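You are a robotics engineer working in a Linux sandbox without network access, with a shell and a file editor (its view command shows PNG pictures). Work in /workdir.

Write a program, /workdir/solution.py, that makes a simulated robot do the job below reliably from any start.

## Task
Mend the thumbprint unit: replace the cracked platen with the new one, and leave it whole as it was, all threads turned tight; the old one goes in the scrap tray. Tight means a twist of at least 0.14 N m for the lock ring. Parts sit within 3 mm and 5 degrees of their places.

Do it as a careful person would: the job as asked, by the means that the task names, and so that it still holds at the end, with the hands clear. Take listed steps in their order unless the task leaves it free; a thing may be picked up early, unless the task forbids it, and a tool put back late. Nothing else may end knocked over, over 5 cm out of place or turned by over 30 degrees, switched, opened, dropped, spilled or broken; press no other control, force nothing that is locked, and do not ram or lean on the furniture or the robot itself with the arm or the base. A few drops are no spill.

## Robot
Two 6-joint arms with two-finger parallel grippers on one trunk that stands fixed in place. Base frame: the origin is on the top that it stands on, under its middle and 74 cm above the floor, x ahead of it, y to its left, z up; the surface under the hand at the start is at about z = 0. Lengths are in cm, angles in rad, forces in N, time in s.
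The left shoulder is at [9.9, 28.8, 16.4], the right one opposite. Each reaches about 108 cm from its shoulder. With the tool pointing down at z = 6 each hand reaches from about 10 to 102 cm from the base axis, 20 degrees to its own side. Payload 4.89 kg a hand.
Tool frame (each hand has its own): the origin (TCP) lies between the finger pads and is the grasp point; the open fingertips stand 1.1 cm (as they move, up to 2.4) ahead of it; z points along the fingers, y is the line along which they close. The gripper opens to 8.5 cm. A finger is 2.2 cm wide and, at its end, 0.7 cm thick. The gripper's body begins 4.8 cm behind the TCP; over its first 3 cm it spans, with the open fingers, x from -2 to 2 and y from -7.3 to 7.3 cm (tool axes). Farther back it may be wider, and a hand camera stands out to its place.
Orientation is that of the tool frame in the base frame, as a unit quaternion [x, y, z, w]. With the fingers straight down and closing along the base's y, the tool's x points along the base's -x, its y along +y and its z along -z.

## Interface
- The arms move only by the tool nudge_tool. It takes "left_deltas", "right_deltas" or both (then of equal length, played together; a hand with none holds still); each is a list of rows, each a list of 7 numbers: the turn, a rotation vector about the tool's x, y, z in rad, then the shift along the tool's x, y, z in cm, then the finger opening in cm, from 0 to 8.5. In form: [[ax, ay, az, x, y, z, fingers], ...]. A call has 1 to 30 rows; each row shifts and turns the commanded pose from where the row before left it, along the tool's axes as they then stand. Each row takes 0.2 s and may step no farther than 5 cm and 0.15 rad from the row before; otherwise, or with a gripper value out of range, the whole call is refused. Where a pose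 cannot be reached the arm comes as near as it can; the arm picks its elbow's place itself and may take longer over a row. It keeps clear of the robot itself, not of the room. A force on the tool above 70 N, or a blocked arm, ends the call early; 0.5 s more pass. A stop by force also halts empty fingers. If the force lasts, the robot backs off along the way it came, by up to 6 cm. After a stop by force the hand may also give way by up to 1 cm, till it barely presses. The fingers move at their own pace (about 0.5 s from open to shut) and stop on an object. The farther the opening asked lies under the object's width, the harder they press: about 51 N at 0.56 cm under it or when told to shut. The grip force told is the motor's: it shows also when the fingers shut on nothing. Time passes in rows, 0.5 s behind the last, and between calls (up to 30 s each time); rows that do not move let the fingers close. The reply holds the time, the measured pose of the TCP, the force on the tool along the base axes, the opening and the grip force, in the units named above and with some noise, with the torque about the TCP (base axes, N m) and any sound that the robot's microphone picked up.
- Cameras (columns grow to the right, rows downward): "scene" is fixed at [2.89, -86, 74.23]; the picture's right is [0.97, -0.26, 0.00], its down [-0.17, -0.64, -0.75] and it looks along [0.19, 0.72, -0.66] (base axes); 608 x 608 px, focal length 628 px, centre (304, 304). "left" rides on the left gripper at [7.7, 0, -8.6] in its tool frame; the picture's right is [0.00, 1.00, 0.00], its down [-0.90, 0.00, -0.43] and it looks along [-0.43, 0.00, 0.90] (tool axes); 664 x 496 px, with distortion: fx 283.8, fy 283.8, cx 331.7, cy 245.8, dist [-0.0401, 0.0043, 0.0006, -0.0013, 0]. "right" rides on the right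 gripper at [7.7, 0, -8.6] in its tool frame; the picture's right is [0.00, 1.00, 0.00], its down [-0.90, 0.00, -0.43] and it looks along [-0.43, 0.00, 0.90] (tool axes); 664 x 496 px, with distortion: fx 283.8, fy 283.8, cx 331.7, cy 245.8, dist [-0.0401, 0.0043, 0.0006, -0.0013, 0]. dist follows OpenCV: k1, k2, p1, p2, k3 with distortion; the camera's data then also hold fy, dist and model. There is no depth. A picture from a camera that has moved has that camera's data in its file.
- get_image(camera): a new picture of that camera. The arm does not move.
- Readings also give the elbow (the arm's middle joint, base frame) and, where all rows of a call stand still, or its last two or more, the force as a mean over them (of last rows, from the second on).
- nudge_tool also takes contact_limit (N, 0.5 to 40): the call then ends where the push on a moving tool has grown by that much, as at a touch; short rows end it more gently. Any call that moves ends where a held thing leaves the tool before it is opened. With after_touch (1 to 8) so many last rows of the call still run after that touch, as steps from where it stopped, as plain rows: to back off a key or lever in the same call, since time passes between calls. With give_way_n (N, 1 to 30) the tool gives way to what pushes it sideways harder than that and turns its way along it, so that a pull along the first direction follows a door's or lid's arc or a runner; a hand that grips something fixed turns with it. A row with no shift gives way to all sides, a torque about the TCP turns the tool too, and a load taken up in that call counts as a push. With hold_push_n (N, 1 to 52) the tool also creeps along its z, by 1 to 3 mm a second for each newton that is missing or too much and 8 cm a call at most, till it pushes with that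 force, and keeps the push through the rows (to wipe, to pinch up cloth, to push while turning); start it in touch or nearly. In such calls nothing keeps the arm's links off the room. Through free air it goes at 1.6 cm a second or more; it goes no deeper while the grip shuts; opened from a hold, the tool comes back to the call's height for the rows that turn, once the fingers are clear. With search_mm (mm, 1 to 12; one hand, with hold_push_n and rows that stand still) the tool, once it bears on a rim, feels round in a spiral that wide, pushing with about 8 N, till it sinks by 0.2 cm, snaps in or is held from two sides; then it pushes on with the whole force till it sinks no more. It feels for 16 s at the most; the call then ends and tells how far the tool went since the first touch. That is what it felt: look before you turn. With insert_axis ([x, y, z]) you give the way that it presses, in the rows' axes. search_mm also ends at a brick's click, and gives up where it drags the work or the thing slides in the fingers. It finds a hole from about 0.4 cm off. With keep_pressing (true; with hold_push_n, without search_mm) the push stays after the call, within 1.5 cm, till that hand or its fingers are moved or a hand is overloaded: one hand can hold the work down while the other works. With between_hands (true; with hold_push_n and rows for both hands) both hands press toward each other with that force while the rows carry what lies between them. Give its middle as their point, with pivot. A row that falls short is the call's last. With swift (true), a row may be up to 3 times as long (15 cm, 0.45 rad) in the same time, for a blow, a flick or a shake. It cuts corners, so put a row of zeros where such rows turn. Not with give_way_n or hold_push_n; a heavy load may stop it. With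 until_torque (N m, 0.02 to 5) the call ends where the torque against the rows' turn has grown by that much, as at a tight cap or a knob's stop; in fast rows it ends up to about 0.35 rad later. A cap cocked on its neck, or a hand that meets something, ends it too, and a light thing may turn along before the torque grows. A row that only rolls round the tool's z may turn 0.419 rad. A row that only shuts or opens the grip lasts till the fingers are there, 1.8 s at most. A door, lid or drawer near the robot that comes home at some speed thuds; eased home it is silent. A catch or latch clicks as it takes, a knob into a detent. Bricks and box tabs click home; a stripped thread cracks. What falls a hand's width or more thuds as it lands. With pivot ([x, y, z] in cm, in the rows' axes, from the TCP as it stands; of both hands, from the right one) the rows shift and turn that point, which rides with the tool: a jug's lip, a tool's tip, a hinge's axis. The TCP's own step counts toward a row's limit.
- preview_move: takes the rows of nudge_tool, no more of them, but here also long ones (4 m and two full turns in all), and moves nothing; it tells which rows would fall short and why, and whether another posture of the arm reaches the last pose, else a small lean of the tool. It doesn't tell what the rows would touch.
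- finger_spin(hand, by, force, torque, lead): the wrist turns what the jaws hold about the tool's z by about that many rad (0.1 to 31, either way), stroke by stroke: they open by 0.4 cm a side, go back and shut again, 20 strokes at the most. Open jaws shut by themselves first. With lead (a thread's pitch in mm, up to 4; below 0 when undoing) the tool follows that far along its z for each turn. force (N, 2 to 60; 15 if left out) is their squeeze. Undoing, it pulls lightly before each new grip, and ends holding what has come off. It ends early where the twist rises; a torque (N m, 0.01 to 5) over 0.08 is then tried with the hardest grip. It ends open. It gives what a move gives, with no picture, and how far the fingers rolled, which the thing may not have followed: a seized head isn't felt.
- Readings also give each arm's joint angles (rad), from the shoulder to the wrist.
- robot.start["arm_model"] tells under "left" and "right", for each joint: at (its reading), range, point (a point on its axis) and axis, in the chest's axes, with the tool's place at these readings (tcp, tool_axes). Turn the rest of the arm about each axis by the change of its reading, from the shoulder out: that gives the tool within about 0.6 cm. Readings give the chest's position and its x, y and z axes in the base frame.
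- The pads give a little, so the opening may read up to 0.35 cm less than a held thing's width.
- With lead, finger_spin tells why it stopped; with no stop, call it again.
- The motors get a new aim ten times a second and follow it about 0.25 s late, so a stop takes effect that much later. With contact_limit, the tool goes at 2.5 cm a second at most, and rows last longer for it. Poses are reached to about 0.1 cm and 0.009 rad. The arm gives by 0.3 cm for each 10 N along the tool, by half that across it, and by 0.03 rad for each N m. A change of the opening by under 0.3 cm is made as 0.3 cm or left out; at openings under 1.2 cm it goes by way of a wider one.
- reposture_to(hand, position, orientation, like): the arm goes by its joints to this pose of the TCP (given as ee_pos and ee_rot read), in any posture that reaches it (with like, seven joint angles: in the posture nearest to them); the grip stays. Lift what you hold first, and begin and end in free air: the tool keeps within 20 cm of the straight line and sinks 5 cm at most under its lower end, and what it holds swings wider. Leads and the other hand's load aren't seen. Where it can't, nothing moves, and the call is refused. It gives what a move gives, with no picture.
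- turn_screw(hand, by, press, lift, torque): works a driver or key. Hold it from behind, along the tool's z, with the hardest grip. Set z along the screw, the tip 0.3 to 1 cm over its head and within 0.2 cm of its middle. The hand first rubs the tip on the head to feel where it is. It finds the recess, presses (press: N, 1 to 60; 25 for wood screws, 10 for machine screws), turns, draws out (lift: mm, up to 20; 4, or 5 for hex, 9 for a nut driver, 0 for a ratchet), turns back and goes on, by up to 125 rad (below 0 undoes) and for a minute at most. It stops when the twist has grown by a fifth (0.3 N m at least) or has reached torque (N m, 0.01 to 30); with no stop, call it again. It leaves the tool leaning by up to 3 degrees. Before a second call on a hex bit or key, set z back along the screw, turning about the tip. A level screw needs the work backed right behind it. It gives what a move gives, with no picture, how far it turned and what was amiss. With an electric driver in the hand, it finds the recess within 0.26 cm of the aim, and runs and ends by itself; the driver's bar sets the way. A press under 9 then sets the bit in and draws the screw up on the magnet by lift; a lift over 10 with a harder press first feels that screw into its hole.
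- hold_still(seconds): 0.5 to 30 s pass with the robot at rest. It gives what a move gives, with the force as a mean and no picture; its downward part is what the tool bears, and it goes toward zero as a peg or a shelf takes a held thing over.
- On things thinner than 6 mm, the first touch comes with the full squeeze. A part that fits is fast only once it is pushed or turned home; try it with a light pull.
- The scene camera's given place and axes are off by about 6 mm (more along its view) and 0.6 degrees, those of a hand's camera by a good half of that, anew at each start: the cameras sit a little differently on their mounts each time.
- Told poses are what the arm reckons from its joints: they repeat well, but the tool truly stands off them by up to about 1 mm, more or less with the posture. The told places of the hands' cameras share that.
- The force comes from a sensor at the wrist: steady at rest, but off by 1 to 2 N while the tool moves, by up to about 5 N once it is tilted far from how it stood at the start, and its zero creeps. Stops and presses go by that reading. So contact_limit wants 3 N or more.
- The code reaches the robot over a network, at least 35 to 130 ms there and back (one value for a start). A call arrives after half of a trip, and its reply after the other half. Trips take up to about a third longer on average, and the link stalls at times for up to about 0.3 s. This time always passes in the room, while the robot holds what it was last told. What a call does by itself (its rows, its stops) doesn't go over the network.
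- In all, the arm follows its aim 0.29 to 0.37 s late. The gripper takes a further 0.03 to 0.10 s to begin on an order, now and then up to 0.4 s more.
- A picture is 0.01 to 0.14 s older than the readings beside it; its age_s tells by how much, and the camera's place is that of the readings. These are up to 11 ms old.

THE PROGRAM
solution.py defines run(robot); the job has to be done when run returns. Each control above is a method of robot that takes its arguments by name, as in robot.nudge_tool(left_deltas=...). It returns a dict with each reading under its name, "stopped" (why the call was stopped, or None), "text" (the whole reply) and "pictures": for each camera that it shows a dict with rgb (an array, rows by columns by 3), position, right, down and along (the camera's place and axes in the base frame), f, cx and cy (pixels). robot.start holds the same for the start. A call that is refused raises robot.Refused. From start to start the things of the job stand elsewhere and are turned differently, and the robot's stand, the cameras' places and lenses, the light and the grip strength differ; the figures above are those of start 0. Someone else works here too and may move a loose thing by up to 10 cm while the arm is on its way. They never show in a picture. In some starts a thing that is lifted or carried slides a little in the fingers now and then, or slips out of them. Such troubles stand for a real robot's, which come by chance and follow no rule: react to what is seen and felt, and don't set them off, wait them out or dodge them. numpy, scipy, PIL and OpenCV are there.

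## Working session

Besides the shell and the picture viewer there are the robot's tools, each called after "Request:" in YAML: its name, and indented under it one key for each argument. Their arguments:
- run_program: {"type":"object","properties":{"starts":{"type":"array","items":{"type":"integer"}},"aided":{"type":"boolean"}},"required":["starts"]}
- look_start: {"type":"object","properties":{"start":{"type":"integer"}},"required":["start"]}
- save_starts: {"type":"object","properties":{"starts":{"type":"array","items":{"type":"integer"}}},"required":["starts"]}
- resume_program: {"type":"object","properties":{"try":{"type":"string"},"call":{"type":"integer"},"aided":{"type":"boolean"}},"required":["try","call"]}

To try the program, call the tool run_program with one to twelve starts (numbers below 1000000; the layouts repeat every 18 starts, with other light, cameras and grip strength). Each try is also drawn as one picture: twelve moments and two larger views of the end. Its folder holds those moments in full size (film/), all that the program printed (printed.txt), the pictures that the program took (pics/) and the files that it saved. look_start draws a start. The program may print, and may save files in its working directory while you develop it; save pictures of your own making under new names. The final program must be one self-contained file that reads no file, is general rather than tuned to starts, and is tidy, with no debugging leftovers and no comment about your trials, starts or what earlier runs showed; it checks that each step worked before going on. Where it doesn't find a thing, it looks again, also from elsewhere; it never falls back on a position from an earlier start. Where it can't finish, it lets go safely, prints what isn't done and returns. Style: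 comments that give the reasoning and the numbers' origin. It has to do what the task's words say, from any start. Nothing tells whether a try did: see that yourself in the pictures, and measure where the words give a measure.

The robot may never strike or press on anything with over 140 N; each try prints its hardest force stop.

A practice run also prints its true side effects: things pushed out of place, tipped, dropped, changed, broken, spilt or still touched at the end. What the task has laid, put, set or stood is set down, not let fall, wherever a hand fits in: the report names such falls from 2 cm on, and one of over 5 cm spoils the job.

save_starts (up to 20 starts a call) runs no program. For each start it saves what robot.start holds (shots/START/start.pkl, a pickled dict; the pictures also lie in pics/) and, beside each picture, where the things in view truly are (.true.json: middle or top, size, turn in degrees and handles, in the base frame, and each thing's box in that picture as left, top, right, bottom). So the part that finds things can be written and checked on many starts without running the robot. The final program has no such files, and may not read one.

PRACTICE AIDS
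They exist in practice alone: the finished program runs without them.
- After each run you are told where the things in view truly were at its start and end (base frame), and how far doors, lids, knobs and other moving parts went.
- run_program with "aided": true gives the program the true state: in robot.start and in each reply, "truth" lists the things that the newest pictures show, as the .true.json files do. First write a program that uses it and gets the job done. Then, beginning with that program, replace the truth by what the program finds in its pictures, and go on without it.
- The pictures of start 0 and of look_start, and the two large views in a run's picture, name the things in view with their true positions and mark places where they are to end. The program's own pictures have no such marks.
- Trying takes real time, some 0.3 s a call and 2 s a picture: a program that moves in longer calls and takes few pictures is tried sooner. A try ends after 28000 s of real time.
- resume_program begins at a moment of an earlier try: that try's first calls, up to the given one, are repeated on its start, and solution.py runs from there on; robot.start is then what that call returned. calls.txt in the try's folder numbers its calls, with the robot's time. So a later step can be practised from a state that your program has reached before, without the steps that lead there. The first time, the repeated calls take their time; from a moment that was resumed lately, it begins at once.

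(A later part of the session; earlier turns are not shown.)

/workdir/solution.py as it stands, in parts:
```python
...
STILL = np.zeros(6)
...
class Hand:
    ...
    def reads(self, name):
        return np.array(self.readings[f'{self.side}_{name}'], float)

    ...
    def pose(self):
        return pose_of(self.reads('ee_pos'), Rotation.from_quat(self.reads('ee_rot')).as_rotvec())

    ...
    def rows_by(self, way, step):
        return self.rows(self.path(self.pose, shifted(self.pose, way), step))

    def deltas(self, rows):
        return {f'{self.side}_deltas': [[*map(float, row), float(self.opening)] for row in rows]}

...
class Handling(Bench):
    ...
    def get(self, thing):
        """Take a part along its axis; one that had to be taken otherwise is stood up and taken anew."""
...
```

```bash
cd /workdir && cat dev/src/e_handling.py
```

```text
# ---------------------------------------------------------------------------------------------------
# Taking parts and setting them down

LEAD = 0.15 / (2 * np.pi)  # the ring's travel for each rad; its thread has a pitch of 1.5 mm


class Handling(Bench):
    def close_on(self, thing, pose):
        hand = self.hand
        hand.tare()
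        hand.fingers(0)
        note('closed', thing.name, hand.reads('finger_gap'), hand.wrench[:3])
        if thing in self.stack:
            self.stack.remove(thing)
        if abs(hand.reads('finger_gap') - thing.width) > 0.4:
            hand.fingers(thing.opening)
            self.at[thing] = pose
            self.unsure.add(thing)
            raise Trouble(f'the fingers missed the {thing.name}')
        self.at.pop(thing, None)
        self.unsure.discard(thing)
        # The pads centre it and square it up, leaving only its tilt about the line between them.
        hand.held, hand.grasp = thing, np.linalg.inv(hand.pose) @ pose
        squared = pose_of(moved(hand.grasp, thing.grip * Z) * [1, 0, 1], (np.pi - hand.tilt) * Y) @ pose_of(-thing.grip * Z)
        hand.grasp = alike(thing, squared, hand.grasp)
        self.see_held(hand, hand.look(), carried=False)

    def let_go(self, hand, sure=False):
        thing, self.at[hand.held], hand.held = hand.held, hand.load, None
        if not sure:
            self.unsure.add(thing)
        hand.fingers(thing.opening)

    def fetch(self, thing):
        """Take a part, from the unit or wherever it lies, and lift it clear."""
        hand = self.hand
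        if hand.held is thing:
            return
        if hand.held:
            self.park(hand)
        if thing in self.unsure:
            self.locate(thing)
        pose = self.where(thing)
        grip = np.linalg.inv(pose) @ self.choose(hand, grips(thing, pose), thing.opening, thing)
        hand.opening = thing.opening
        top = moved(pose, thing.points)[:, 2].max()
        for _ in range(3):  # with the fingertips 1.5 cm over it
            self.travel(hand, lifted(pose @ grip, top + 4))
            before, view = pose, hand.look()
            pose = shifted(self.see_unit(view), thing.seat * Z) if thing in self.stack else self.see(thing, view)
            if apart(before[:3, 3], pose[:3, 3]) < 0.4:
                break
        hand.go(lifted(pose @ grip, top + 3))
        if hand.feel((pose @ grip - hand.pose)[:3, 3], 5, 0.3):
            if thing not in self.stack:
                self.unsure.add(thing)
            raise Trouble(f'the fingers met something on their way to the {thing.name}')
        hand.settle(pose @ grip)
        self.close_on(thing, pose)
        if thing is RING:
            self.unscrew()
        self.lift_off()

    def get(self, thing):
        """Take a part along its axis; one that had to be taken otherwise is stood up and taken anew."""
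        for _ in range(5):
            self.fetch(thing)
            if abs(self.hand.tilt) < 0.15:
                return
            self.table.shun(self.hand.load[:3, 3])
            self.park(self.hand)
        raise Trouble(f'the {thing.name} could not be stood up')

    def lift_off(self):
        """Draw the held part straight up.

        A push fit may hold more than the 19 N that the unit weighs. So the pull begins with the 12 N that
        4.5 mm of the arm's give make, and grows by 2 N at a time while the part is rocked about its foot.
        """
        hand = self.hand
        hand.play(hand.rows_by(0.45 * Z, 0.16) + [STILL])
        for rock, axis in product((0.015, 0.03, 0.045, 0.06, 0.08), (X, Y)):
            note('pull', rock, hand.wrench[:3])
            if hand.wrench[2] > -5:
                return hand.go(shifted(hand.pose, max(0, CLEAR - hand.lowest) * Z), step=0.6)
            rows = [np.r_[sense * rock * axis, 0, 0, 0] for sense in (1, 0, -1, -1, 0, 1)]
            hand.play(rows + hand.rows_by(0.08 * Z, 0.1) + [STILL], pivot=list(hand.grasp[:3, 3]))
        raise Trouble(f'the {hand.held.name} does not come off')

    def free_spots(self, hand):
        """Spots of bare table with room for the open hand, each with a cost; near the unit is cheap."""
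        cells = self.table.CELLS
        room = cv2.distanceTransform(self.table.bare.astype(np.uint8), cv2.DIST_L2, 5)
        for thing, pose in self.at.items():
            room = np.minimum(room, apart(cells, pose[:3, 3]) - thing.radius)
        for column in self.fixed:
            room = np.minimum(room, apart(cells, column) - 3)
        # The helper's side is left to the helper.
        cost = 8 - np.minimum(room, 8) + 0.2 * apart(cells, self.at[UNIT][:3, 3]) + 0.1 * np.maximum(0, -hand.outward * cells[..., 1])
        cost[(room < 4.5) | (abs(apart(cells, hand.base) - 48) > 20)] = np.inf
        while cost.min() < np.inf:
            spot = cells[np.unravel_index(cost.argmin(), cost.shape)]
            yield cost.min(), spot
            cost[apart(cells, spot) < 6] = np.inf

    def placings(self, hand, spots):
        """The tool's poses for setting the held part on these (cost, spot), each with a cost.

        A part that is to be taken again needs room for that: straight from above, or from its top's side if it lies.
        """
        columns, now = self.obstacles(), heading_of(hand.pose)
        for (cost, spot), (turns, pitch), turn in product(spots, rests(hand.tilt), AROUND):
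            if hand.held is not OLD:
                top = (tool_at(spot, now + turn, pitch) @ hand.grasp)[:3, 2]
                again = (tool_at(spot + 3 * Z, np.arctan2(-top[1], -top[0]), PITCH[1]) if turns == 1
                         else tool_at(spot + 3 * Z, now + turn))
                cost += self.crowding(hand, again, hand.held.opening, columns) + hand.cramp(again)
            for lean in (0, 0.18, -0.18):
                if PITCH[0] <= pitch + lean <= PITCH[1]:
                    yield cost + 8 * turns + 15 * abs(lean), hand.holding(spot, now + turn, pitch + lean)

    def set_down(self, hand, spots, within=None):
        """Set the held part down on the best of these (cost, spot), upright if the hand can pitch so."""
        thing = hand.held
        for _ in range(3):
            tilt, tool = hand.tilt, self.choose(hand, self.placings(hand, spots), thing.opening, within)
            self.travel(hand, shifted(tool, 4.5 * Z))
            if hand.calibrated:
                self.see_held(hand, hand.look())
            if abs(hand.tilt - tilt) < 0.1:
                break
        floor = spots[0][1][2]
        if not hand.feel((floor - 1.5 - hand.lowest) * Z, 4, 0.2) or hand.lowest > floor + 1.3:
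            self.table.shun(hand.load[:3, 3])
            raise Trouble(f'the {thing.name} did not come down on a free spot')
        note('set', thing.name, hand.load[:3, 3], hand.lowest)
        upright = lean_of(hand.load) < 0.25
        self.let_go(hand, sure=upright)
        if upright:
            self.at[thing] = pose_of(self.at[thing][:3, 3] * [1, 1, 0] + floor * Z, yaw_of(self.at[thing]) * Z)
        hand.go(shifted(hand.pose, 6 * Z), step=1.5)

    def park(self, hand):
        self.set_down(hand, list(islice(self.free_spots(hand), 8)))

    # ----- The thread

    def swing(self, sense):
        """The farthest heading, one way round, to which the hand can roll where it is."""
        hand, place = self.hand, self.hand.pose[:3, 3]
        headings = np.linspace(hand.middle(place) + sense * 2.5, hand.heading(hand.pose), 8)
        return next((heading for heading in headings if hand.reaches(tool_at(place, heading))), headings[-1])

    def regrip(self, heading):
        """Let go of the ring, roll to a heading, and take it again.

        The joints' play drags the unit a little with each stroke, so the hand centres on it anew.
        """
        hand = self.hand
        hand.ease()
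        foot, above = hand.load[:3, 3], (RING.grip + 1.8) * Z
        foot[2] = np.clip(foot[2], RING.seat, RING.seat + 0.45)  # the thread has three turns
        self.let_go(hand)
        hand.go(tool_at(foot + above, heading_of(hand.pose)))
        hand.roll(hand.heading(hand.pose) - heading, 0.4)
        pose = shifted(self.see_unit(hand.look()), foot[2] * Z)
        hand.settle(tool_at(pose[:3, 3] + above, heading))
        self.close_on(RING, pose)

    def bear_down(self, force):
        self.hand.press(force, self.hand.pose[:3, 3] - 0.5 * Z)

    def unscrew(self):
        """Undo the held ring till a light pull lifts it."""
        hand = self.hand
        for stroke in range(12):
            level = hand.pose
            if not hand.feel(0.5 * Z, 5, 0.1):
                return
            hand.settle(level)
            self.regrip(self.swing(-1))
            if not stroke:  # the unit stands loose: a push keeps it from turning along while the ring is tight
                self.bear_down(10)
                hand.roll(-0.6, 0.05, LEAD)
                note('loosened', hand.wrench)
                if hand.wrench[5] < -0.3:
                    break
                hand.ease()
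            hand.roll(hand.heading(hand.pose) - self.swing(1), 0.25, LEAD)
        raise Trouble('the lock ring does not come off')

    def screw(self):
        """Run the held ring down its thread, and tighten it to 0.24 N m: as it was, and well over the 0.14 asked.

        The twist rises evenly over the last 0.55 rad, to 0.26 N m, and then meets a hard stop. A stop by
        torque would take hold too late, so the twist is read at rest, and each step goes 60 % of the rest.
        """
        hand = self.hand
        for _ in range(12):
            self.regrip(self.swing(1))
            self.bear_down(3)
            step, room = 0.05, hand.heading(hand.pose) - self.swing(-1)
            while step < room:
                hand.roll(step, 0.11, LEAD)
                twist = hand.wrench[5]
                if twist > 0.04: note('twist', step, twist, hand.wrench[:3], hand.load[2, 3])
                if twist > 0.24:
                    return
                if twist > 0.12:
                    self.bear_down(8)
                step, room = np.clip(1.3 * (0.26 - twist), 0.03, min(1.6 * step, 0.3)), room - step
        raise Trouble('the lock ring does not get tight')
```

```bash
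cd /workdir && cat dev/src/f_job.py; cat dev/debug.py; cat dev/build.sh
```

```text
# ---------------------------------------------------------------------------------------------------
# The job

# mouth: the height at which the part's foot meets the stack.  past: that at which it is past all rims.
# push: the force to bring it there (the seal rubs with 14 N).  tips: the opening at which the fingertips stand on its top.
Fit = namedtuple('Fit', 'mouth past push tips')
FITS = {NEW: Fit(6.3, 5.9, 4, 0.6), SEAL: Fit(8.7, 8.1, 24, 2.6), RING: Fit(8.7, 6.2, 4, 3.0), GUIDE: Fit(8.7, 5.8, 5, 3.6)}


class Job(Handling):
    def __init__(self, robot):
        super().__init__(robot)
        self.troubles = Trouble, robot.Refused

    # ----- Taking the unit apart

    def set_aside(self, thing):
        self.fetch(thing)
        self.park(self.hand)

    def part_them(self):
        """Lift out the seal, and pull the cracked platen out of it with the other hand.

        The hands meet at a right angle, each pitched 45 degrees toward the other: the helper takes the
        platen's foot from the side, and the working hand draws the seal off along its fingers.
        """
        if OLD in (*self.at, self.helper.held):
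            return
        self.get(PAIR)
        hand, helper = self.hand, self.helper
        across = -hand.outward * np.pi / 2
        places = np.array([[x, -y * hand.outward, 17.0] for x in (28, 34) for y in (3, 8)])
        self.travel(hand, self.choose(hand, [(0.2 * apart(place, places[0]), tool_at(place, across, np.pi / 4))
                                             for place in places], PAIR.width))
        view = hand.look()
        pair = self.see_held(hand, view)
        # The 2.2 cm wide fingers pass 4 mm beyond the seal, their pads' ends 1.1 cm past the platen's axis.
        side = backed(tool_at(moved(pair, 0.3 * Z), -across, np.pi / 4), 1.3)
        helper.opening = 5
        self.travel(helper, backed(side, 9))
        try:
            helper.go(backed(side, 3.5))
            if helper.feel((side - helper.pose)[:3, 3], 6, 0.4):
                raise Trouble('the hands met')
            helper.settle(side)
            helper.fingers(0)
            glass = view.cover(np.zeros(view.rgb.shape[:2], np.uint8), moved(pair, drum(1.8, OLD.height)), 0) > 0
            note('helper', helper.reads('finger_gap'), OLD.colour(*view.tints)[glass].mean())
            if abs(helper.reads('finger_gap') - OLD.width) < 0.3:
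                self.pull_apart(pair)
            elif helper.holds(OLD) or OLD.colour(*view.tints)[glass].mean() > 0.2:
                raise Trouble('the helper missed the cracked platen')
            else:  # nothing to feel and nothing to see: it has not come along
                self.at[OLD] = shifted(self.at[UNIT], OLD.seat * Z)
                self.unsure.add(OLD)
            hand.held, hand.grasp = SEAL, hand.grasp @ pose_of((SEAL.seat - PAIR.seat) * Z)
        finally:
            if not helper.held:
                helper.fingers(5)
            helper.go(backed(side, 9), tool_at(backed(side, 9)[:3, 3] + 12 * helper.outward * Y, -across))

    def pull_apart(self, pair):
        hand, helper = self.hand, self.helper
        helper.grasp = np.linalg.inv(helper.pose) @ pair
        try:
            hand.go(shifted(hand.pose, 3.5 * pair[:3, 2]), step=0.12)
        except Trouble:
            if hand.dropped and helper.holds(OLD):  # the seal has stayed on the glass
                hand.dropped, helper.held = None, PAIR
            raise
        if not helper.holds(OLD):
            raise Trouble('the helper lost the cracked platen')
        helper.held = OLD

    def scrap(self):
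        """Lay the cracked platen in the tray; the working hand does it if the helper has had to put it down."""
        if self.helper.held is OLD:
            self.stand_by(self.hand)
            hand = self.helper
        else:
            self.fetch(OLD)
            hand = self.hand
        self.find(hand, TRAY)
        # The floor measures 12 by 9 cm and lies 0.4 cm up; the open fingers need 3.2 cm to the walls.
        spots = [(np.hypot(x, 2 * y), moved(self.at[TRAY], (x, y, 0.4))) for x in (0, -2, 2) for y in (0, -0.7, 0.7)]
        self.set_down(hand, spots, TRAY)
        self.find(hand, TRAY)
        if np.any(np.abs((np.linalg.inv(self.at[TRAY]) @ self.at[OLD])[:2, 3]) > (6.5, 5)):
            raise Trouble('the cracked platen lies beside the tray')
        self.stand_by(self.helper)

    # ----- Putting it together

    def put_in(self, thing):
        hand = self.hand
        self.get(thing)
        self.bring(FITS[thing].mouth + 0.4)
        self.lower()
        if thing is RING:
            self.screw()
        hand.ease()
        self.let_go(hand)
        self.press_home(thing)
        del self.at[thing]
        self.unsure.discard(thing)
        self.stack.append(thing)

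    def bring(self, height):
        """Hold the part upright on the unit's axis with its foot at this height, measuring both in one picture."""
        hand, thing, unit = self.hand, self.hand.held, self.at[UNIT]
        # The guide fits any of four ways round, but goes back as it was if the wrist allows.
        heading = heading_of(hand.pose) + yaw_of(unit) - yaw_of(hand.load)
        options = [(10 * bool(thing.period and turn), hand.holding(unit[:3, 3] + thing.seat * Z, heading + turn, -hand.tilt))
                   for turn in AROUND[::4 if thing.period else 1]]
        self.travel(hand, shifted(self.choose(hand, options, thing.opening), (CLEAR - thing.seat) * Z))
        for _ in range(5):
            view = hand.look()
            held = self.see_held(hand, view)
            goal = alike(thing, shifted(self.see_unit(view, moved(held, thing.points)), height * Z), held)
            note('line', (goal - held)[:3, 3])
            if abs(hand.tilt) > 0.3:
                raise Trouble(f'the {thing.name} has turned in the fingers')
            hand.settle(goal @ np.linalg.inv(hand.grasp))
            if np.linalg.norm((goal - held)[:3, 3]) < 0.12:
                return

    def lower(self):
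        """Lower the held part onto the stack, trying round about at each rim that it meets."""
        hand, thing = self.hand, self.hand.held
        goal = hand.pose[:3, 3] + (thing.seat - 0.15 - hand.load[2, 3]) * Z
        hand.tare()
        shifts, level = [0 * Z], np.inf
        while shifts:
            aim = goal + shifts.pop(0)
            hand.ease()
            hand.settle(shifted(hand.pose, (aim - hand.pose[:3, 3]) * [1, 1, 0] + 0.1 * Z))
            hand.press(FITS[thing].push, aim)
            note('lowered', thing.name, aim - goal, hand.load[:3, 3])
            if hand.load[2, 3] < FITS[thing].past:
                return
            if hand.load[2, 3] < level - 0.6:  # the clearances are about 0.07 cm
                shifts, level = [0 * Z] * (level < np.inf) + [*drum(0.14, 0)[::12], *drum(0.28, 0)[4::8]], hand.load[2, 3]
        # It cannot sit in the fingers as it seems to; a fresh grip is known better.
        hand.ease()
        self.lift_off()
        self.park(hand)
        raise Trouble(f'the {thing.name} does not go in')

    def press_home(self, thing):
        """Feel a part's top with the fingertips, whose height tells whether it is in its place; press a push fit home."""
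        hand = self.hand
        hand.go(lifted(hand.pose, 13), step=1.5)
        unit, heading = self.see_unit(hand.look()), heading_of(hand.pose)
        hand.opening = FITS[thing].tips
        home = unit[:3, 3] + (thing.seat + thing.height + tip_ahead(hand.opening)) * Z
        hand.settle(tool_at(home * [1, 1, 0] + 12.2 * Z, heading))
        hand.tare()
        hand.press(3, home - 0.4 * Z)
        proud = hand.pose[2, 3] - home[2]
        note('felt', thing.name, proud)
        if thing is GUIDE and -0.2 < proud < 0.9 or thing is SEAL and 0.15 < proud < 0.9:
            hand.press(48, home - 0.6 * Z)  # push fits take up to 45 N
            proud = max(hand.pose[2, 3] - home[2], 0)  # such a load folds the fingers in by 2 or 3 mm
            note('home', thing.name, hand.pose[2, 3] - home[2])
        hand.ease()
        hand.fingers(thing.opening)  # folded in, they would take the glass along
        hand.go(lifted(hand.pose, 14), step=1.5)
        if abs(proud) > 0.2:
            raise Trouble(f'the {thing.name} sits {10 * proud:+.0f} mm off its place')

    # ----- When a step goes wrong

    def get_clear(self):
        """Raise both hands, leaving a part that is stuck in the unit there, and take note of what has fallen."""
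        for hand in (self.hand, self.helper):
            with suppress(*self.troubles):
                if hand.pose[2, 3] < 13:
                    hand.ease()
                    if hand.held and hand.feel(0.8 * Z, 6, 0.1):
                        hand.ease()
                        self.let_go(hand)
                hand.go(lifted(hand.pose, 16), step=1.0)
            if hand.dropped:
                (thing, self.at[thing]), hand.dropped = hand.dropped, None
                self.unsure.add(thing)

    def recover(self, change_hands):
        """Make ready for another try: with the helper empty and out of the way, and the unit found again."""
        if UNIT not in self.at:
            return
        if change_hands:
            self.hand, self.helper = self.helper, self.hand
        if self.helper.held:
            self.stand_by(self.hand)
            self.park(self.helper)
        self.stand_by(self.helper)
        if self.hand.calibrated:
            self.find(self.hand, UNIT)
        else:
            self.calibrate()

    def attempt(self, step):
        """Try a step till it works, eight times at most; returns whether it did."""
        trouble = None
        for _ in range(8):
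            try:
                if trouble:
                    self.recover(isinstance(trouble, OutOfReach) and trouble.hand is self.hand)
                step()
                return True
            except self.troubles as error:
                trouble = error
                print('Trouble:', trouble)
                note('TROUBLE', trouble)
                self.get_clear()
        return False

    def leave(self):
        """Put down whatever is still held, and take both hands away."""
        for hand in sorted(self.hands, key=lambda hand: bool(hand.held)):
            with suppress(*self.troubles):
                if hand.held:
                    self.park(hand)
            with suppress(*self.troubles):
                self.stand_by(hand)


def run(robot):
    job = Job(robot)
    steps = {'find the things': job.survey,
             'measure the unit': job.calibrate,
             'take off the finger guide': partial(job.set_aside, GUIDE),
             'undo the lock ring': partial(job.set_aside, RING),
             'take the cracked platen out': job.part_them,
             'set the seal aside': partial(job.set_aside, SEAL),
             'lay the cracked platen in the tray': job.scrap,
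             **{f'put in the {thing.name}': partial(job.put_in, thing) for thing in FITS}}
    undone = list(steps)
    for name, step in steps.items():
        note('STEP', name)
        if job.attempt(step):
            undone.remove(name)
        elif step != job.scrap:  # the unit can be made whole without that one
            break
    job.leave()
    print('Not done: ' + '; '.join(undone) if undone else 'The unit is mended.')


# ===== development hooks =====
import pickle, traceback
np.set_printoptions(precision=2, suppress=True, linewidth=250)
_log = open('log.txt', 'w'); _n = [0]; _state = {}
def note(*a):
    f = lambda x: round(float(x), 2) if isinstance(x, (float, np.floating)) else x
    print(f"{_state['r'].get('time', 0):6.1f} c{_state.get('calls', 0)}", *map(f, a), file=_log, flush=True)
def _look(self):
    got = self.robot.get_image(camera=self.side); picture = got['pictures'][self.side]
    pic = dict(picture); pic['truth'] = got.get('truth'); pic['cam'] = self.side; pic['mount'] = self.mount.copy()
    pic['reply'] = {k: v for k, v in self.readings.items() if k not in ('pictures', 'arm_model', 'truth')}
    pic['held'] = self.held and self.held.name; pic['grasp'] = self.grasp
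    pic['rgb'] = cv2.imencode('.png', pic['rgb'])[1]
    pickle.dump(pic, open(f'v{_n[0]:03d}.pkl', 'wb'))
    t = {x['name']: x for x in got.get('truth') or []}
    note(f'  v{_n[0]:03d}', self.side[0], self.pose[:3, 3], round(self.heading(self.pose), 2), ' '.join(
        f"{k.split()[-1][:4] if k != 'cracked platen' else 'old'}{x['centre'][0]},{x['centre'][1]},{x['foot_top_z'][0]}" + (f"/t{x['tilt']}" if x['tilt'] else '') + (f"/y{x['yaw']:.0f}" if k in ('thumbprint unit', 'finger guide') else '')
        for k, x in t.items() if 'centre' in x and k not in ('leaflet',)))
    _n[0] += 1
    return View(picture, self.reads('ee_pos'), float(self.reads('finger_gap')), self.mount)
Hand.look = _look
class _Spy:
    def __init__(s, robot): s._r = robot; s.start = robot.start; s.Refused = robot.Refused
    def __getattr__(s, name):
        def call(**kw):
            _state['calls'] = _state.get('calls', 0) + 1
            got = getattr(s._r, name)(**kw)
            if got.get('stopped') and not (kw.get('contact_limit') and 'changed by' in got['stopped']): note('   STOP', got['stopped'][:200])
            for k in got:
                if 'sound' in k or 'heard' in k: note('   SOUND', k, got[k], got.get('right_force'), got.get('left_force'))
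                if 'fall short' in k: note('   SHORT', k, str(got[k])[:200])
            return got
        return call
_init = Hand.__init__
def _hinit(self, robot, side, readings): _init(self, robot, side, readings); _state['r'] = readings
Hand.__init__ = _hinit
_run = run
def run(robot):
    try: _run(_Spy(robot))
    except Exception as e:
        note('CRASH', traceback.format_exc()); print('CRASH', repr(e))
    print('time', _state['r']['time'], 'calls', _state['calls'], 'pics', _n[0])
#!/bin/bash
cd /workdir
if [ "$1" = final ]; then python3 dev/strip.py > solution.py; else cat dev/src/*.py dev/debug.py $1 > solution.py; fi
python3 -c "import ast;ast.parse(open('solution.py').read())" && wc -l solution.py
```

```bash
cd /workdir && ls; ls runs | tail -30; grep -v 'SHORT\|chose' runs/027_start10/log.txt | sed -n 1,70p | cut -c1-260
```

```text
dev
pics
runs
shots
solution.py
start0
020_start9
021_start4
022_start0
022_start1
022_start10
022_start11
022_start12
022_start2
022_start3
022_start5
022_start6
022_start7
022_start8
022_start9
023_start11
024_start11
025_start5
026_start5
027_start10
027_start11
027_start12
027_start13
027_start14
027_start15
027_start16
027_start17
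027_start2
027_start5
027_start7
027_start8
   0.0 c0 STEP find the things
   8.9 c5   v000 r [ 31.92 -15.97  34.01] -0.0 unit15.3,15.0,0.0/y110 plat4.5,8.9,0.0 ring15.3,15.0,5.6 guid15.3,15.0,5.0/y110 old15.3,15.0,5.5 tray22.6,-11.3,0.0
   8.9 c6   v001 l [31.95 16.05 33.86] -0.0 unit15.3,15.0,0.0/y110 plat4.5,8.9,0.0 ring15.3,15.0,5.6 guid15.3,15.0,5.0/y110 old15.3,15.0,5.5 tray22.6,-11.3,0.0
  13.5 c9   v002 r [ 20.04 -15.96  34.02] 0.0 unit15.3,15.0,0.0/y110 plat4.5,8.9,0.0 ring15.3,15.0,5.6 guid15.3,15.0,5.0/y110 old15.3,15.0,5.5 tray22.6,-11.3,0.0
  13.5 c10   v003 l [20.03 15.98 33.99] 0.0 unit15.3,15.0,0.0/y110 plat4.5,8.9,0.0 ring15.3,15.0,5.6 guid15.3,15.0,5.0/y110 old15.3,15.0,5.5 tray22.6,-11.3,0.0
  18.3 c12 STEP measure the unit
  21.5 c17   v004 l [15.76 14.78 22.04] -0.75 unit15.3,15.0,0.0/y110 plat4.5,8.9,0.0 ring15.3,15.0,5.6 guid15.3,15.0,5.0/y110 old15.3,15.0,5.5 tray22.6,-11.3,0.0
  21.5 c17 find unit [15.31 15.06] 109.79 0.92
  27.4 c22   v005 l [15.33 15.02 13.05] -3.05 unit15.3,15.0,0.0/y110 plat4.5,8.9,0.0 ring15.3,15.0,5.6 guid15.3,15.0,5.0/y110 old15.3,15.0,5.5 tray22.6,-11.3,0.0
  31.7 c27   v006 l [15.34 15.04 13.01] -1.55 unit15.3,15.0,0.0/y110 plat4.5,8.9,0.0 ring15.3,15.0,5.6 guid15.3,15.0,5.0/y110 old15.3,15.0,5.5 tray22.6,-11.3,0.0
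  36.1 c32   v007 l [15.34 15.04 13.05] 0.04 unit15.3,15.0,0.0/y110 plat4.5,8.9,0.0 ring15.3,15.0,5.6 guid15.3,15.0,5.0/y110 old15.3,15.0,5.5 tray22.6,-11.3,0.0
  40.5 c37   v008 l [15.36 15.04 13.02] 1.55 unit15.3,15.0,0.0/y110 plat4.5,8.9,0.0 ring15.3,15.0,5.6 guid15.3,15.0,5.0/y110 old15.3,15.0,5.5 tray22.6,-11.3,0.0
  42.8 c41   v009 l [15.21 15.07 19.01] 1.55 unit15.3,15.0,0.0/y110 plat4.5,8.9,0.0 ring15.3,15.0,5.6 guid15.3,15.0,5.0/y110 old15.3,15.0,5.5 tray22.6,-11.3,0.0
  47.1 c46   v010 l [15.29 15.06 18.98] 0.05 unit15.3,15.0,0.0/y110 plat4.5,8.9,0.0 ring15.3,15.0,5.6 guid15.3,15.0,5.0/y110 old15.3,15.0,5.5 tray22.6,-11.3,0.0
  51.5 c51   v011 l [15.29 15.06 18.95] -1.55 unit15.3,15.0,0.0/y110 plat4.5,8.9,0.0 ring15.3,15.0,5.6 guid15.3,15.0,5.0/y110 old15.3,15.0,5.5 tray22.6,-11.3,0.0
  55.8 c56   v012 l [15.28 15.04 19.  ] -3.06 unit15.3,15.0,0.0/y110 plat4.5,8.9,0.0 ring15.3,15.0,5.6 guid15.3,15.0,5.0/y110 old15.3,15.0,5.5 tray22.6,-11.3,0.0
  55.8 c56 calibrated [-0.13  0.08 -0.38 -0.    0.    0.  ] 0.97
  55.8 c56 STEP take off the finger guide
  58.0 c60   v013 l [15.26 15.07 12.86] -2.8 unit15.3,15.0,0.0/y110 plat4.5,8.9,0.0 ring15.3,15.0,5.6 guid15.3,15.0,5.0/y110 old15.3,15.0,5.5 tray22.6,-11.3,0.0
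  58.0 c60 see unit [15.24 15.02] 109.71 1.85 [0.97]
  66.6 c67    SOUND heard pop [0.0, 0.3, -0.9] [0.0, 0.1, 0.3]
  68.2 c67 closed finger guide 5.47 [0.3 0.3 0. ]
  68.2 c68   v014 l [15.29 15.06  8.39] -2.8 unit15.2,15.1,0.0/y110 plat4.5,8.9,0.0 ring15.2,15.1,5.6 guid15.3,15.1,5.0/y110 old15.2,15.1,5.5 tray22.6,-11.3,0.0
  68.2 c68 held finger guide [ 0.04 -0.02  0.  ] -0.11
  68.2 c69    SOUND heard snap [0.5, 0.0, -0.3] [-2.3, 1.9, -11.9]
  69.8 c69 pull 0.01 [ -2.    2.1 -12.2]
  72.1 c70 pull 0.01 [ -0.8   0.7 -16.7]
  74.3 c71 pull 0.03 [ -0.3   0.  -18. ]
  76.6 c72 pull 0.03 [  0.2   0.1 -19.1]
  78.9 c73 pull 0.04 [  0.2  -0.3 -19.2]
  81.1 c74 pull 0.04 [  0.5   0.2 -18.8]
  83.4 c75 pull 0.06 [  0.3   0.3 -19.1]
  85.7 c76 pull 0.06 [  0.3   0.2 -18.9]
  87.9 c77 pull 0.08 [  0.6   0.  -18.9]
  90.2 c78 pull 0.08 [  0.2   0.4 -18.9]
  92.5 c79 TROUBLE the finger guide does not come off
 103.4 c87   v015 l [15.29 14.94 22.01] -0.76 unit15.3,14.9,13.5/y-133 plat4.5,8.9,0.0 ring15.3,14.9,19.1 guid15.3,14.9,18.6/y-133 old15.3,14.9,19.1 tray22.6,-11.3,0.0
 104.7 c90   v016 l [15.29 14.94 22.01] -0.76 unit15.3,14.9,13.5/y-133 plat4.5,8.9,0.0 ring15.3,14.9,19.1 guid15.3,14.9,18.6/y-133 old15.3,14.9,19.1 tray22.6,-11.3,0.0
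 109.4 c95   v017 l [15.21 15.08 21.97] 0.74 unit15.2,15.1,13.5/y-47 plat4.5,8.9,0.0 ring15.2,15.1,19.1 guid15.2,15.1,18.6/y-47 old15.2,15.1,19.1 tray22.6,-11.3,0.0
 116.2 c100   v018 l [15.21 15.09 21.96] -2.25 unit15.2,15.1,13.5/y141 plat4.5,8.9,0.0 ring15.2,15.1,19.1 guid15.2,15.1,18.5/y141 old15.2,15.1,19.0 tray22.6,-11.3,0.0
 122.1 c105   v019 l [15.28 15.11 21.98] 0.04 unit15.3,15.1,13.5/y-87 plat4.5,8.9,0.0 ring15.3,15.1,19.1 guid15.3,15.1,18.5/y-87 old15.3,15.1,19.0 tray22.6,-11.3,0.0
 127.0 c110   v020 l [15.25 14.98 22.01] -1.56 unit15.2,14.9,13.6/y-179 plat4.5,8.9,0.0 ring15.2,15.0,19.2 guid15.2,15.0,18.6/y-179 old15.2,15.0,19.1 tray22.6,-11.3,0.0
 127.0 c110 TROUBLE the unit is not to be seen
 130.7 c115   v021 l [15.23 14.99 22.03] -0.75 unit15.3,15.0,13.5/y-133 plat4.5,8.9,0.0 ring15.3,15.0,19.2 guid15.3,15.0,18.6/y-133 old15.3,15.0,19.1 tray22.6,-11.3,0.0
 132.1 c118   v022 l [15.23 14.99 22.02] -0.75 unit15.3,15.0,13.5/y-133 plat4.5,8.9,0.0 ring15.3,15.0,19.1 guid15.3,15.0,18.6/y-133 old15.3,15.0,19.1 tray22.6,-11.3,0.0
 136.7 c123   v023 l [15.14 15.03 22.02] 0.74 unit15.2,15.0,13.5/y-48 plat4.5,8.9,0.0 ring15.2,15.1,19.1 guid15.2,15.1,18.6/y-48 old15.2,15.0,19.1 tray22.6,-11.3,0.0
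 143.5 c128   v024 l [15.15 15.03 22.05] -2.25 unit15.1,15.0,13.6/y141 plat4.5,8.9,0.0 ring15.2,15.0,19.2 guid15.2,15.0,18.6/y141 old15.2,15.0,19.1 tray22.6,-11.3,0.0
 149.4 c133   v025 l [15.28 15.   22.04] 0.04 unit15.3,15.0,13.6/y-87 plat4.5,8.9,0.0 ring15.3,15.0,19.2 guid15.3,15.0,18.6/y-87 old15.3,15.0,19.1 tray22.6,-11.3,0.0
 154.1 c138   v026 l [15.3  15.02 21.98] -1.55 unit15.3,15.0,13.5/y-179 plat4.5,8.9,0.0 ring15.3,15.0,19.1 guid15.3,15.0,18.6/y-179 old15.3,15.0,19.0 tray22.6,-11.3,0.0
 154.1 c138 TROUBLE the unit is not to be seen
 157.7 c143   v027 l [15.14 14.98 22.  ] -0.76 unit15.2,15.0,13.5/y-133 plat4.5,8.9,0.0 ring15.2,15.0,19.1 guid15.2,15.0,18.6/y-133 old15.2,15.0,19.0 tray22.6,-11.3,0.0
 159.0 c146   v028 l [15.27 14.97 22.01] -0.76 unit15.3,15.0,13.5/y-133 plat4.5,8.9,0.0 ring15.3,15.0,19.1 guid15.3,15.0,18.6/y-133 old15.3,15.0,19.1 tray22.6,-11.3,0.0
 163.4 c151   v029 l [15.18 14.99 21.99] 0.74 unit15.2,15.0,13.5/y-48 plat4.5,8.9,0.0 ring15.2,15.0,19.1 guid15.2,15.0,18.5/y-48 old15.2,15.0,19.0 tray22.6,-11.3,0.0
 170.2 c156   v030 l [15.2  14.98 22.04] -2.25 unit15.2,15.0,13.6/y141 plat4.5,8.9,0.0 ring15.2,15.0,19.2 guid15.2,15.0,18.6/y141 old15.2,15.0,19.1 tray22.6,-11.3,0.0
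 176.1 c161   v031 l [15.21 14.97 21.98] 0.04 unit15.3,15.0,13.5/y-87 plat4.5,8.9,0.0 ring15.3,15.0,19.1 guid15.3,15.0,18.5/y-87 old15.3,15.0,19.0 tray22.6,-11.3,0.0
 180.9 c166   v032 l [15.19 15.01 21.97] -1.55 unit15.2,15.0,13.5/y-179 plat4.5,8.9,0.0 ring15.2,15.0,19.1 guid15.2,15.0,18.5/y-179 old15.2,15.0,19.0 tray22.6,-11.3,0.0
 180.9 c166 TROUBLE the unit is not to be seen
 184.4 c171   v033 l [15.21 15.03 22.05] -0.76 unit15.3,15.0,13.6/y-133 plat4.5,8.9,0.0 ring15.3,15.0,19.2 guid15.3,15.0,18.6/y-133 old15.3,15.0,19.1 tray22.6,-11.3,0.0
 185.7 c174   v034 l [15.21 15.03 22.05] -0.76 unit15.3,15.0,13.6/y-133 plat4.5,8.9,0.0 ring15.3,15.0,19.2 guid15.3,15.0,18.6/y-133 old15.3,15.0,19.1 tray22.6,-11.3,0.0
 190.4 c179   v035 l [15.29 15.01 22.09] 0.74 unit15.3,15.1,13.6/y-47 plat4.5,8.9,0.0 ring15.3,15.0,19.2 guid15.3,15.0,18.6/y-47 old15.3,15.0,19.1 tray22.6,-11.3,0.0
 197.2 c184   v036 l [15.3  15.02 22.07] -2.24 unit15.3,15.0,13.6/y141 plat4.5,8.9,0.0 ring15.3,15.0,19.2 guid15.3,15.0,18.6/y141 old15.3,15.0,19.1 tray22.6,-11.3,0.0
 203.1 c189   v037 l [15.32 15.01 22.07] 0.03 unit15.4,15.0,13.6/y-88 plat4.5,8.9,0.0 ring15.4,15.0,19.2 guid15.4,15.0,18.6/y-88 old15.4,15.0,19.1 tray22.6,-11.3,0.0
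 207.8 c194   v038 l [15.21 15.02 21.93] -1.55 unit15.2,15.0,13.4/y-179 plat4.5,8.9,0.0 ring15.2,15.0,19.0 guid15.2,15.0,18.5/y-179 old15.2,15.0,19.0 tray22.6,-11.3,0.0
 207.8 c194 TROUBLE the unit is not to be seen
 211.4 c199   v039 l [15.21 15.06 22.05] -0.76 unit15.3,15.0,13.6/y-134 plat4.5,8.9,0.0 ring15.3,15.0,19.1 guid15.3,15.0,18.6/y-133 old15.3,15.0,19.1 tray22.6,-11.3,0.0
 212.7 c202   v040 l [15.21 15.06 22.05] -0.76 unit15.3,15.0,13.6/y-134 plat4.5,8.9,0.0 ring15.3,15.0,19.1 guid15.3,15.0,18.6/y-134 old15.3,15.0,19.1 tray22.6,-11.3,0.0
 217.3 c207   v041 l [15.19 15.06 22.02] 0.74 unit15.2,15.1,13.5/y-47 plat4.5,8.9,0.0 ring15.2,15.1,19.1 guid15.2,15.1,18.6/y-47 old15.2,15.1,19.0 tray22.6,-11.3,0.0
 224.1 c212   v042 l [15.25 15.01 22.05] -2.25 unit15.2,15.0,13.5/t1/y141 plat4.5,8.9,0.0 ring15.2,15.0,19.1/t1 guid15.2,15.0,18.6/t1/y141 old15.2,15.0,19.1/t1 tray22.6,-11.3,0.0
 229.9 c217   v043 l [15.23 15.03 22.03] 0.04 unit15.3,15.0,13.5/y-87 plat4.5,8.9,0.0 ring15.3,15.0,19.1 guid15.3,15.0,18.6/y-87 old15.3,15.0,19.1 tray22.6,-11.3,0.0
 234.7 c222   v044 l [15.26 15.02 22.04] -1.56 unit15.3,15.0,13.5/y-179 plat4.5,8.9,0.0 ring15.3,15.0,19.1 guid15.3,15.0,18.6/y-179 old15.3,15.0,19.1 tray22.6,-11.3,0.0
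```

```bash
cd /workdir && sed -n 60,85p runs/027_start10/calls.txt | cut -c1-420; for r in runs/027_start*; do echo $r; grep -A14 'STEP take off the finger' $r/log.txt | grep 'closed\|pull\|SOUND' | cut -c1-160; done
```

```text
60 58.1 s get_image
61 59.2 s nudge_tool
62 62.3 s nudge_tool
63 63.4 s nudge_tool
64 64.4 s nudge_tool
65 65.5 s nudge_tool
66 66.6 s nudge_tool
67 68.2 s nudge_tool
68 68.3 s get_image
69 69.8 s nudge_tool
70 72.1 s nudge_tool
71 74.3 s nudge_tool
72 76.6 s nudge_tool
73 78.9 s nudge_tool
74 81.1 s nudge_tool
75 83.4 s nudge_tool
76 85.7 s nudge_tool
77 87.9 s nudge_tool
78 90.2 s nudge_tool
79 92.5 s nudge_tool
80 93.7 s nudge_tool
81 96.2 s nudge_tool
82 98.4 s nudge_tool
83 98.5 s preview_move
84 98.7 s preview_move
85 102.6 s nudge_tool
runs/027_start10
  66.6 c67    SOUND heard pop [0.0, 0.3, -0.9] [0.0, 0.1, 0.3]
  68.2 c67 closed finger guide 5.47 [0.3 0.3 0. ]
  68.2 c69    SOUND heard snap [0.5, 0.0, -0.3] [-2.3, 1.9, -11.9]
  69.8 c69 pull 0.01 [ -2.    2.1 -12.2]
  72.1 c70 pull 0.01 [ -0.8   0.7 -16.7]
  74.3 c71 pull 0.03 [ -0.3   0.  -18. ]
  76.6 c72 pull 0.03 [  0.2   0.1 -19.1]
  78.9 c73 pull 0.04 [  0.2  -0.3 -19.2]
  81.1 c74 pull 0.04 [  0.5   0.2 -18.8]
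runs/027_start11
  70.2 c66 closed finger guide 5.47 [-4.5  1.3  3.4]
  71.9 c68 pull 0.01 [ -0.5   3.3 -11. ]
  71.9 c69    SOUND heard pop [-0.5, -0.6, -0.6] [-0.3, -0.3, -0.5]
  74.2 c69 pull 0.01 [-0.4  0.1 -0.4]
runs/027_start12
  71.8 c67 closed finger guide 5.48 [ 0.2 -0.2 -0.2]
  73.4 c69 pull 0.01 [  1.1   2.2 -11.1]
  73.4 c70    SOUND heard pop [-0.2, 0.2, -0.6] [0.1, 0.0, 0.4]
  75.7 c70 pull 0.01 [ 0.  -0.3 -0.8]
runs/027_start13
  68.2 c64 closed finger guide 5.47 [ 0.  -0.5  0.3]
  69.8 c66 pull 0.01 [  1.6   2.  -10.8]
  69.8 c67    SOUND heard pop [0.3, 0.4, -0.2] [-0.6, -0.1, -0.1]
  72.1 c67 pull 0.01 [-0.3 -0.4 -0.1]
runs/027_start14
  71.2 c67 closed finger guide 5.48 [-0.5 -1.   2.7]
  71.2 c69    SOUND heard pop [0.0, 0.0, -0.6] [0.4, -0.8, 0.2]
  72.8 c69 pull 0.01 [ 0.  -0.2 -0.6]
runs/027_start15
  69.7 c67 closed finger guide 5.47 [ 0.  -0.4  0.3]
  71.3 c69 pull 0.01 [  2.    2.1 -11.2]
  71.3 c70    SOUND heard pop [-0.2, -0.2, -1.0] [-0.8, -1.3, -0.4]
  73.6 c70 pull 0.01 [ 0.  -0.3 -0.7]
runs/027_start16
  72.5 c66 closed finger guide 5.49 [-0.4  0.4  0.1]
  74.1 c68 pull 0.01 [  2.    1.7 -11.4]
  74.1 c69    SOUND heard pop [0.3, -0.1, -0.2] [-0.1, 0.2, 0.5]
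  76.5 c69 pull 0.01 [ 0.   0.4 -0.9]
runs/027_start17
  69.2 c67 closed finger guide 5.48 [-3.9 -0.6  0.4]
  70.8 c69 pull 0.01 [ -2.3   2.5 -10.3]
  70.8 c70    SOUND heard pop [0.1, -0.3, -0.2] [-0.3, 0.3, -1.1]
  73.1 c70 pull 0.01 [ 0.  -0.5 -0.1]
runs/027_start2
  69.7 c63 closed finger guide 5.47 [0.  0.  0.1]
  71.4 c65 pull 0.01 [  1.9   2.6 -11.6]
  71.4 c66    SOUND heard pop [0.1, 0.1, -0.3] [-0.7, 0.1, -0.6]
  73.7 c66 pull 0.01 [ 0.2  0.2 -0.3]
runs/027_start5
  69.7 c67 closed finger guide 5.47 [-0.1 -3.9  1.1]
  71.3 c69 pull 0.01 [  1.6  -2.  -10.4]
  71.3 c70    SOUND heard pop [0.3, -1.0, -1.3] [-0.2, 0.4, -0.2]
  73.6 c70 pull 0.01 [ 0.4 -1.1 -1.2]
runs/027_start7
  72.4 c67    SOUND heard pop [-0.1, 1.4, 1.0] [0.3, -0.1, -1.2]
  74.4 c67 closed finger guide 5.47 [-0.1  0.8  0.2]
  76.1 c69 pull 0.01 [-0.4  0.2 -0.3]
runs/027_start8
  70.5 c63    SOUND heard pop [0.4, 0.7, -0.4] [0.0, -0.2, 0.2]
  72.4 c63 closed finger guide 5.48 [0.4 0.8 0.1]
  74.2 c65 pull 0.01 [-0.2  0.4 -0.3]
```

```bash
cd /workdir && cat dev/x3.py; grep -v 'SHORT\|chose\| v[0-9]' runs/017_start9/log.txt | sed -n 1,50p | cut -c1-170; grep -h -B1 -A3 'heard snap' runs/0{1[5-9],2}*_start*/log.txt | grep -v ' v[0-9]' | grep -c snap
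```

```text
def note(*a): pass
def run(robot):
    np.set_printoptions(precision=2, suppress=True, linewidth=250)
    s = robot.start
    hand = Hand(robot, 'right', dict(s)); hand.opening = 0
    def show(tag):
        got = robot.get_image(camera='right')
        print(tag, hand.readings['time'], hand.pose[:3, 3], hand.reads('force'), hand.reads('moment'), [(t['name'][-4:], t['centre'], t['tilt'], t['yaw']) for t in got['truth'] if 'centre' in t and t['name'][-4:] in ('ring', 'unit', 'seal')])
    show('start')
    for k in range(2):
        r = robot.nudge_tool(**hand.deltas([STILL] * 3), hold_push_n=4, search_mm=2.5); hand.readings.update(r)
        print(r['stopped'], {k: r[k] for k in r if k not in s})
        show('searched')
   0.0 c0 STEP find the things
  19.4 c12 STEP measure the unit
  23.0 c17 find unit [20.1   2.34] 28.53 0.68
  57.4 c56 calibrated [ 0.22  0.13 -0.61 -0.01 -0.   -0.  ] 0.97
  57.4 c56 STEP take off the finger guide
  59.4 c60 see unit [20.02  2.48] 28.54 1.88 [1.0]
  68.2 c67    SOUND pop
  69.9 c67 closed finger guide 5.49 [0.6 0.6 0.2]
  69.9 c68 held finger guide [ 0.01 -0.    0.  ] 0.39
  69.9 c69    SOUND snap
  71.5 c69 pull 0.01 [ 0.6  0.3 -9.5]
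  73.6 c70 pull 0.01 [  2.    0.6 -13.2]
  75.7 c71 pull 0.03 [  1.8  -2.2 -11.2]
  77.8 c72 pull 0.03 [  0.9   0.2 -12.7]
  80.0 c73 pull 0.04 [  0.2   1.2 -12. ]
  82.1 c74 pull 0.04 [ -0.4  -1.6 -14.1]
  84.2 c75 pull 0.06 [  0.3  -0.5 -14.2]
  86.3 c76 pull 0.06 [  0.4  -0.2 -14.4]
  88.4 c77 pull 0.08 [  0.4  -0.9 -14.4]
  90.5 c78 pull 0.08 [  1.3   0.2 -13.2]
  92.6 c79 TROUBLE the finger guide does not come off
 104.0 c88 find unit [19.99  2.46] 29.27 0.92
 152.5 c141 measured finger guide [20.7  17.81 -0.3 ] [20.34 17.26 -0.12] 64.67 0.42
 198.1 c167 measured finger guide [ 40.46 -25.55   8.4 ] [ 39.05 -24.59   6.69] 70.92 0.49
 239.9 c215 measured finger guide [16.57 27.37 11.17] [17.94 26.48  9.87] 82.47 0.55
 277.9 c236 measured finger guide [19.99  2.46  6.92] [19.99  2.43  5.03] 0.28 1.65
 292.8 c240 see finger guide [20.02  2.44] 119.14 1.62 [0.97]
 301.1 c245 closed finger guide 5.49 [0.5 0.  0.4]
 301.1 c246 held finger guide [-0.04 -0.    0.  ] 0.37
 302.7 c247 pull 0.01 [  1.4   1.2 -12.3]
 302.7 c248    SOUND pop
 304.8 c248 pull 0.01 [ 0.5 -0.1 -0.2]
 312.2 c254 held finger guide [-0.  0.  0.] 0.37
 318.0 c255 set finger guide [ 17.06 -13.99   0.02] 0.02
 321.1 c257 STEP undo the lock ring
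 325.8 c263 see unit [20.    2.42] 29.25 1.87 [0.97]
 335.7 c270 closed lock ring 4.28 [-0.6  0.9  0. ]
 335.7 c271 held lock ring [ 0.01  0.01 -0.  ] 0.18
 341.6 c276 see unit [19.98  2.44] 29.28 1.91 [1.0]
 347.9 c281 closed lock ring 4.39 [-0.1 -0.2 -0.1]
 347.9 c282 held lock ring [-0.01  0.01  0.  ] -0.17
 352.4 c286 pressed [0.  0.  0.5] [-1.4  0.7 14.6]
 355.5 c287 loosened [ 0.3  -1.4   9.6   0.07 -0.18 -0.15]
 367.6 c295 see unit [19.98  2.43] 29.27 1.9 [1.0]
 371.9 c298 closed lock ring 4.39 [-0.1 -0.4 -0.2]
 371.9 c299 held lock ring [-0.2  -0.01  0.  ] -0.24
 375.4 c302 pressed [0.  0.  0.5] [-2.2 -3.8 13. ]
 378.5 c303 loosened [ 1.1  -1.2  12.2  -0.15  0.14 -0.05]
 390.7 c311 see unit [19.97  2.43] 29.28 1.91 [1.0]
 397.0 c316 closed lock ring 4.32 [3.2 2.1 2.6]
12
```

```bash
cd /workdir && cat > dev/x4.py <<'EOF'
def note(*a): pass
def run(robot):
    np.set_printoptions(precision=2, suppress=True, linewidth=250)
    s = robot.start
    hand = Hand(robot, 'left', dict(s)); hand.opening = 0
    def do(tag, rows, **o):
        r = robot.nudge_tool(**hand.deltas(rows), **o); hand.readings.update(r)
        print(tag, r['time'], hand.pose[:3, 3], hand.reads('force'), hand.reads('moment'), r.get('heard'), r['stopped'])
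        return r.get('heard')
    def show():
        got = robot.get_image(camera='left')
        print([(t['name'][-4:], t['centre'], t['foot_top_z'], t['tilt'], t['yaw']) for t in got['truth'] if 'centre' in t and t['name'][-4:] in ('uide', 'unit')])
    show()
    do('ease', hand.rows_by(-0.42 * Z, 0.2) + [STILL] * 2)
    pivot = [0, 0, 3.4]
    for rock in (0.015, 0.03, 0.05):
        for axis in (X, Y):
            for sense in (1, -1, -1, 1):
                if do(f'rock {rock} {axis} {sense}', [np.r_[sense * rock * axis, 0, 0, 0]] + [STILL] * 2, pivot=pivot):
                    show(); return
    show()
EOF
cat dev/src/[abc]_*.py dev/x4.py > solution.py
```

```text
(no output)
```

Request:
resume_program:
  try: "027_start10"
  call: 69
  aided: true

```text
start 10: the program ran to its end; ended at 102 s after 27 calls; force stops 0; side effects: tr guide is still touched; picture: runs/028_start10/film.png
truly, at the start (base frame, cm): thumbprint unit middle [15.3, 15.0, 3.2], turned 110.0 degrees; platen middle [4.5, 8.9, 1.6], turned -3.0 degrees; finger guide middle [15.3, 15.0, 6.9], turned 110.0 degrees; cracked platen middle [15.3, 15.0, 7.1], turned 110.0 degrees; scrap tray top [22.6, -11.3, 0.4], turned 135.0 degrees; scrap tray middle [22.6, -11.3, 1.4], turned 135.0 degrees
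truly, at the end (base frame, cm): thumbprint unit middle [15.2, 15.1, 3.2], turned 110.0 degrees; platen middle [4.5, 8.9, 1.6], turned -3.0 degrees; lock ring middle [15.2, 15.1, 7.0], turned 110.0 degrees; finger guide middle [15.2, 15.1, 6.9], turned 110.0 degrees; cracked platen middle [15.2, 15.1, 7.1], turned 110.0 degrees; scrap tray top [22.6, -11.3, 0.4], turned 135.0 degrees; scrap tray middle [22.6, -11.3, 1.4], turned 135.0 degrees
.2, 15.1, 6.9], [5.0, 8.9], 0, 110.0)]
ease 71.6 [15.25 15.11  8.45] [-4.8  5.3  0. ] [-0.07  0.13 -0.05] None None
rock 0.015 [1. 0. 0.] 1 72.8 [15.25 15.11  8.45] [-4.4  7.   0.6] [-0.4   0.   -0.05] None None
rock 0.015 [1. 0. 0.] -1 74.1 [15.25 15.11  8.45] [-3.3  4.9  0.5] [0.07 0.13 0.01] None None
rock 0.015 [1. 0. 0.] -1 75.4 [15.25 15.11  8.45] [-1.8  0.8  0.3] [-0.3  -0.06 -0.03] None None
rock 0.015 [1. 0. 0.] 1 76.7 [15.25 15.11  8.45] [-5.7  5.2  0.6] [-0.28 -0.33 -0.06] None None
rock 0.015 [0. 1. 0.] 1 77.9 [15.26 15.1   8.45] [-3.6  5.1 -0.2] [-0.34  0.09 -0.04] None None
rock 0.015 [0. 1. 0.] -1 79.2 [15.27 15.09  8.45] [-6.9  6.2  2.7] [-0.35 -0.45 -0.09] None None
rock 0.015 [0. 1. 0.] -1 80.4 [15.27 15.1   8.45] [-6.7  3.6  0.8] [ 0.08 -0.44 -0.17] None None
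rock 0.015 [0. 1. 0.] 1 81.7 [15.27 15.09  8.45] [-8.   6.5  4.3] [-0.38 -0.54 -0.08] None None
rock 0.03 [1. 0. 0.] 1 83.0 [15.28 14.99  8.49] [-4.5  5.8  1.8] [-0.72 -0.13 -0.04] None None
rock 0.03 [1. 0. 0.] -1 84.2 [15.25 15.07  8.43] [-1.6  4.4  0.5] [ 0.    0.13 -0.05] None None
rock 0.03 [1. 0. 0.] -1 85.5 [15.25 15.08  8.43] [-0.3 -2.5  0.8] [ 0.81  0.41 -0.04] None None
rock 0.03 [1. 0. 0.] 1 86.8 [15.25 15.07  8.43] [-3.1  2.6  1.7] [0.07 0.02 0.  ] None None
rock 0.03 [0. 1. 0.] 1 88.0 [15.22 15.06  8.43] [4.2 4.7 1.5] [-0.33  0.68 -0.01] None None
rock 0.03 [0. 1. 0.] -1 89.3 [15.23 15.07  8.43] [ 0.8 -0.3  0.4] [ 0.14 -0.02 -0.01] None None
rock 0.03 [0. 1. 0.] -1 90.5 [15.3  15.1   8.47] [-5.8  0.2  2.2] [ 0.18 -0.59 -0.03] None None
rock 0.03 [0. 1. 0.] 1 91.8 [15.25 15.06  8.44] [1.1 2.7 0. ] [ 0.06  0.14 -0.05] None None
rock 0.05 [1. 0. 0.] 1 93.1 [15.32 14.9   8.53] [-1.2  4.5  2.3] [-0.89 -0.16 -0.09] None None
rock 0.05 [1. 0. 0.] -1 94.3 [15.24 15.06  8.41] [-3.1  7.4  4.6] [-0.44 -0.12 -0.03] None None
rock 0.05 [1. 0. 0.] -1 95.6 [15.22 15.15  8.5 ] [-0.4 -2.   3.9] [1.1  0.57 0.02] None None
rock 0.05 [1. 0. 0.] 1 96.8 [15.25 15.05  8.41] [0.4 3.8 0.7] [-0.2   0.19 -0.02] None None
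rock 0.05 [0. 1. 0.] 1 98.1 [15.18 15.03  8.43] [4.3 5.6 1.7] [-0.18  0.67 -0.21] None None
rock 0.05 [0. 1. 0.] -1 99.4 [15.21 15.04  8.42] [-3.9  1.9  1.1] [ 0.22 -0.46 -0.01] None None
rock 0.05 [0. 1. 0.] -1 100.6 [15.32 15.09  8.47] [-5.8 -0.6  2. ] [ 0.3  -0.57 -0.05] None None
rock 0.05 [0. 1. 0.] 1 101.9 [15.23 15.06  8.41] [-2.9  4.   1.3] [-0.01  0.13 -0.08] None None
[('unit', [15.2, 15.1, 3.2], [0.0, 6.3], 0, 110.0), ('uide', [15.2, 15.1, 6.9], [5.0, 8.9], 0, 110.0)]
```

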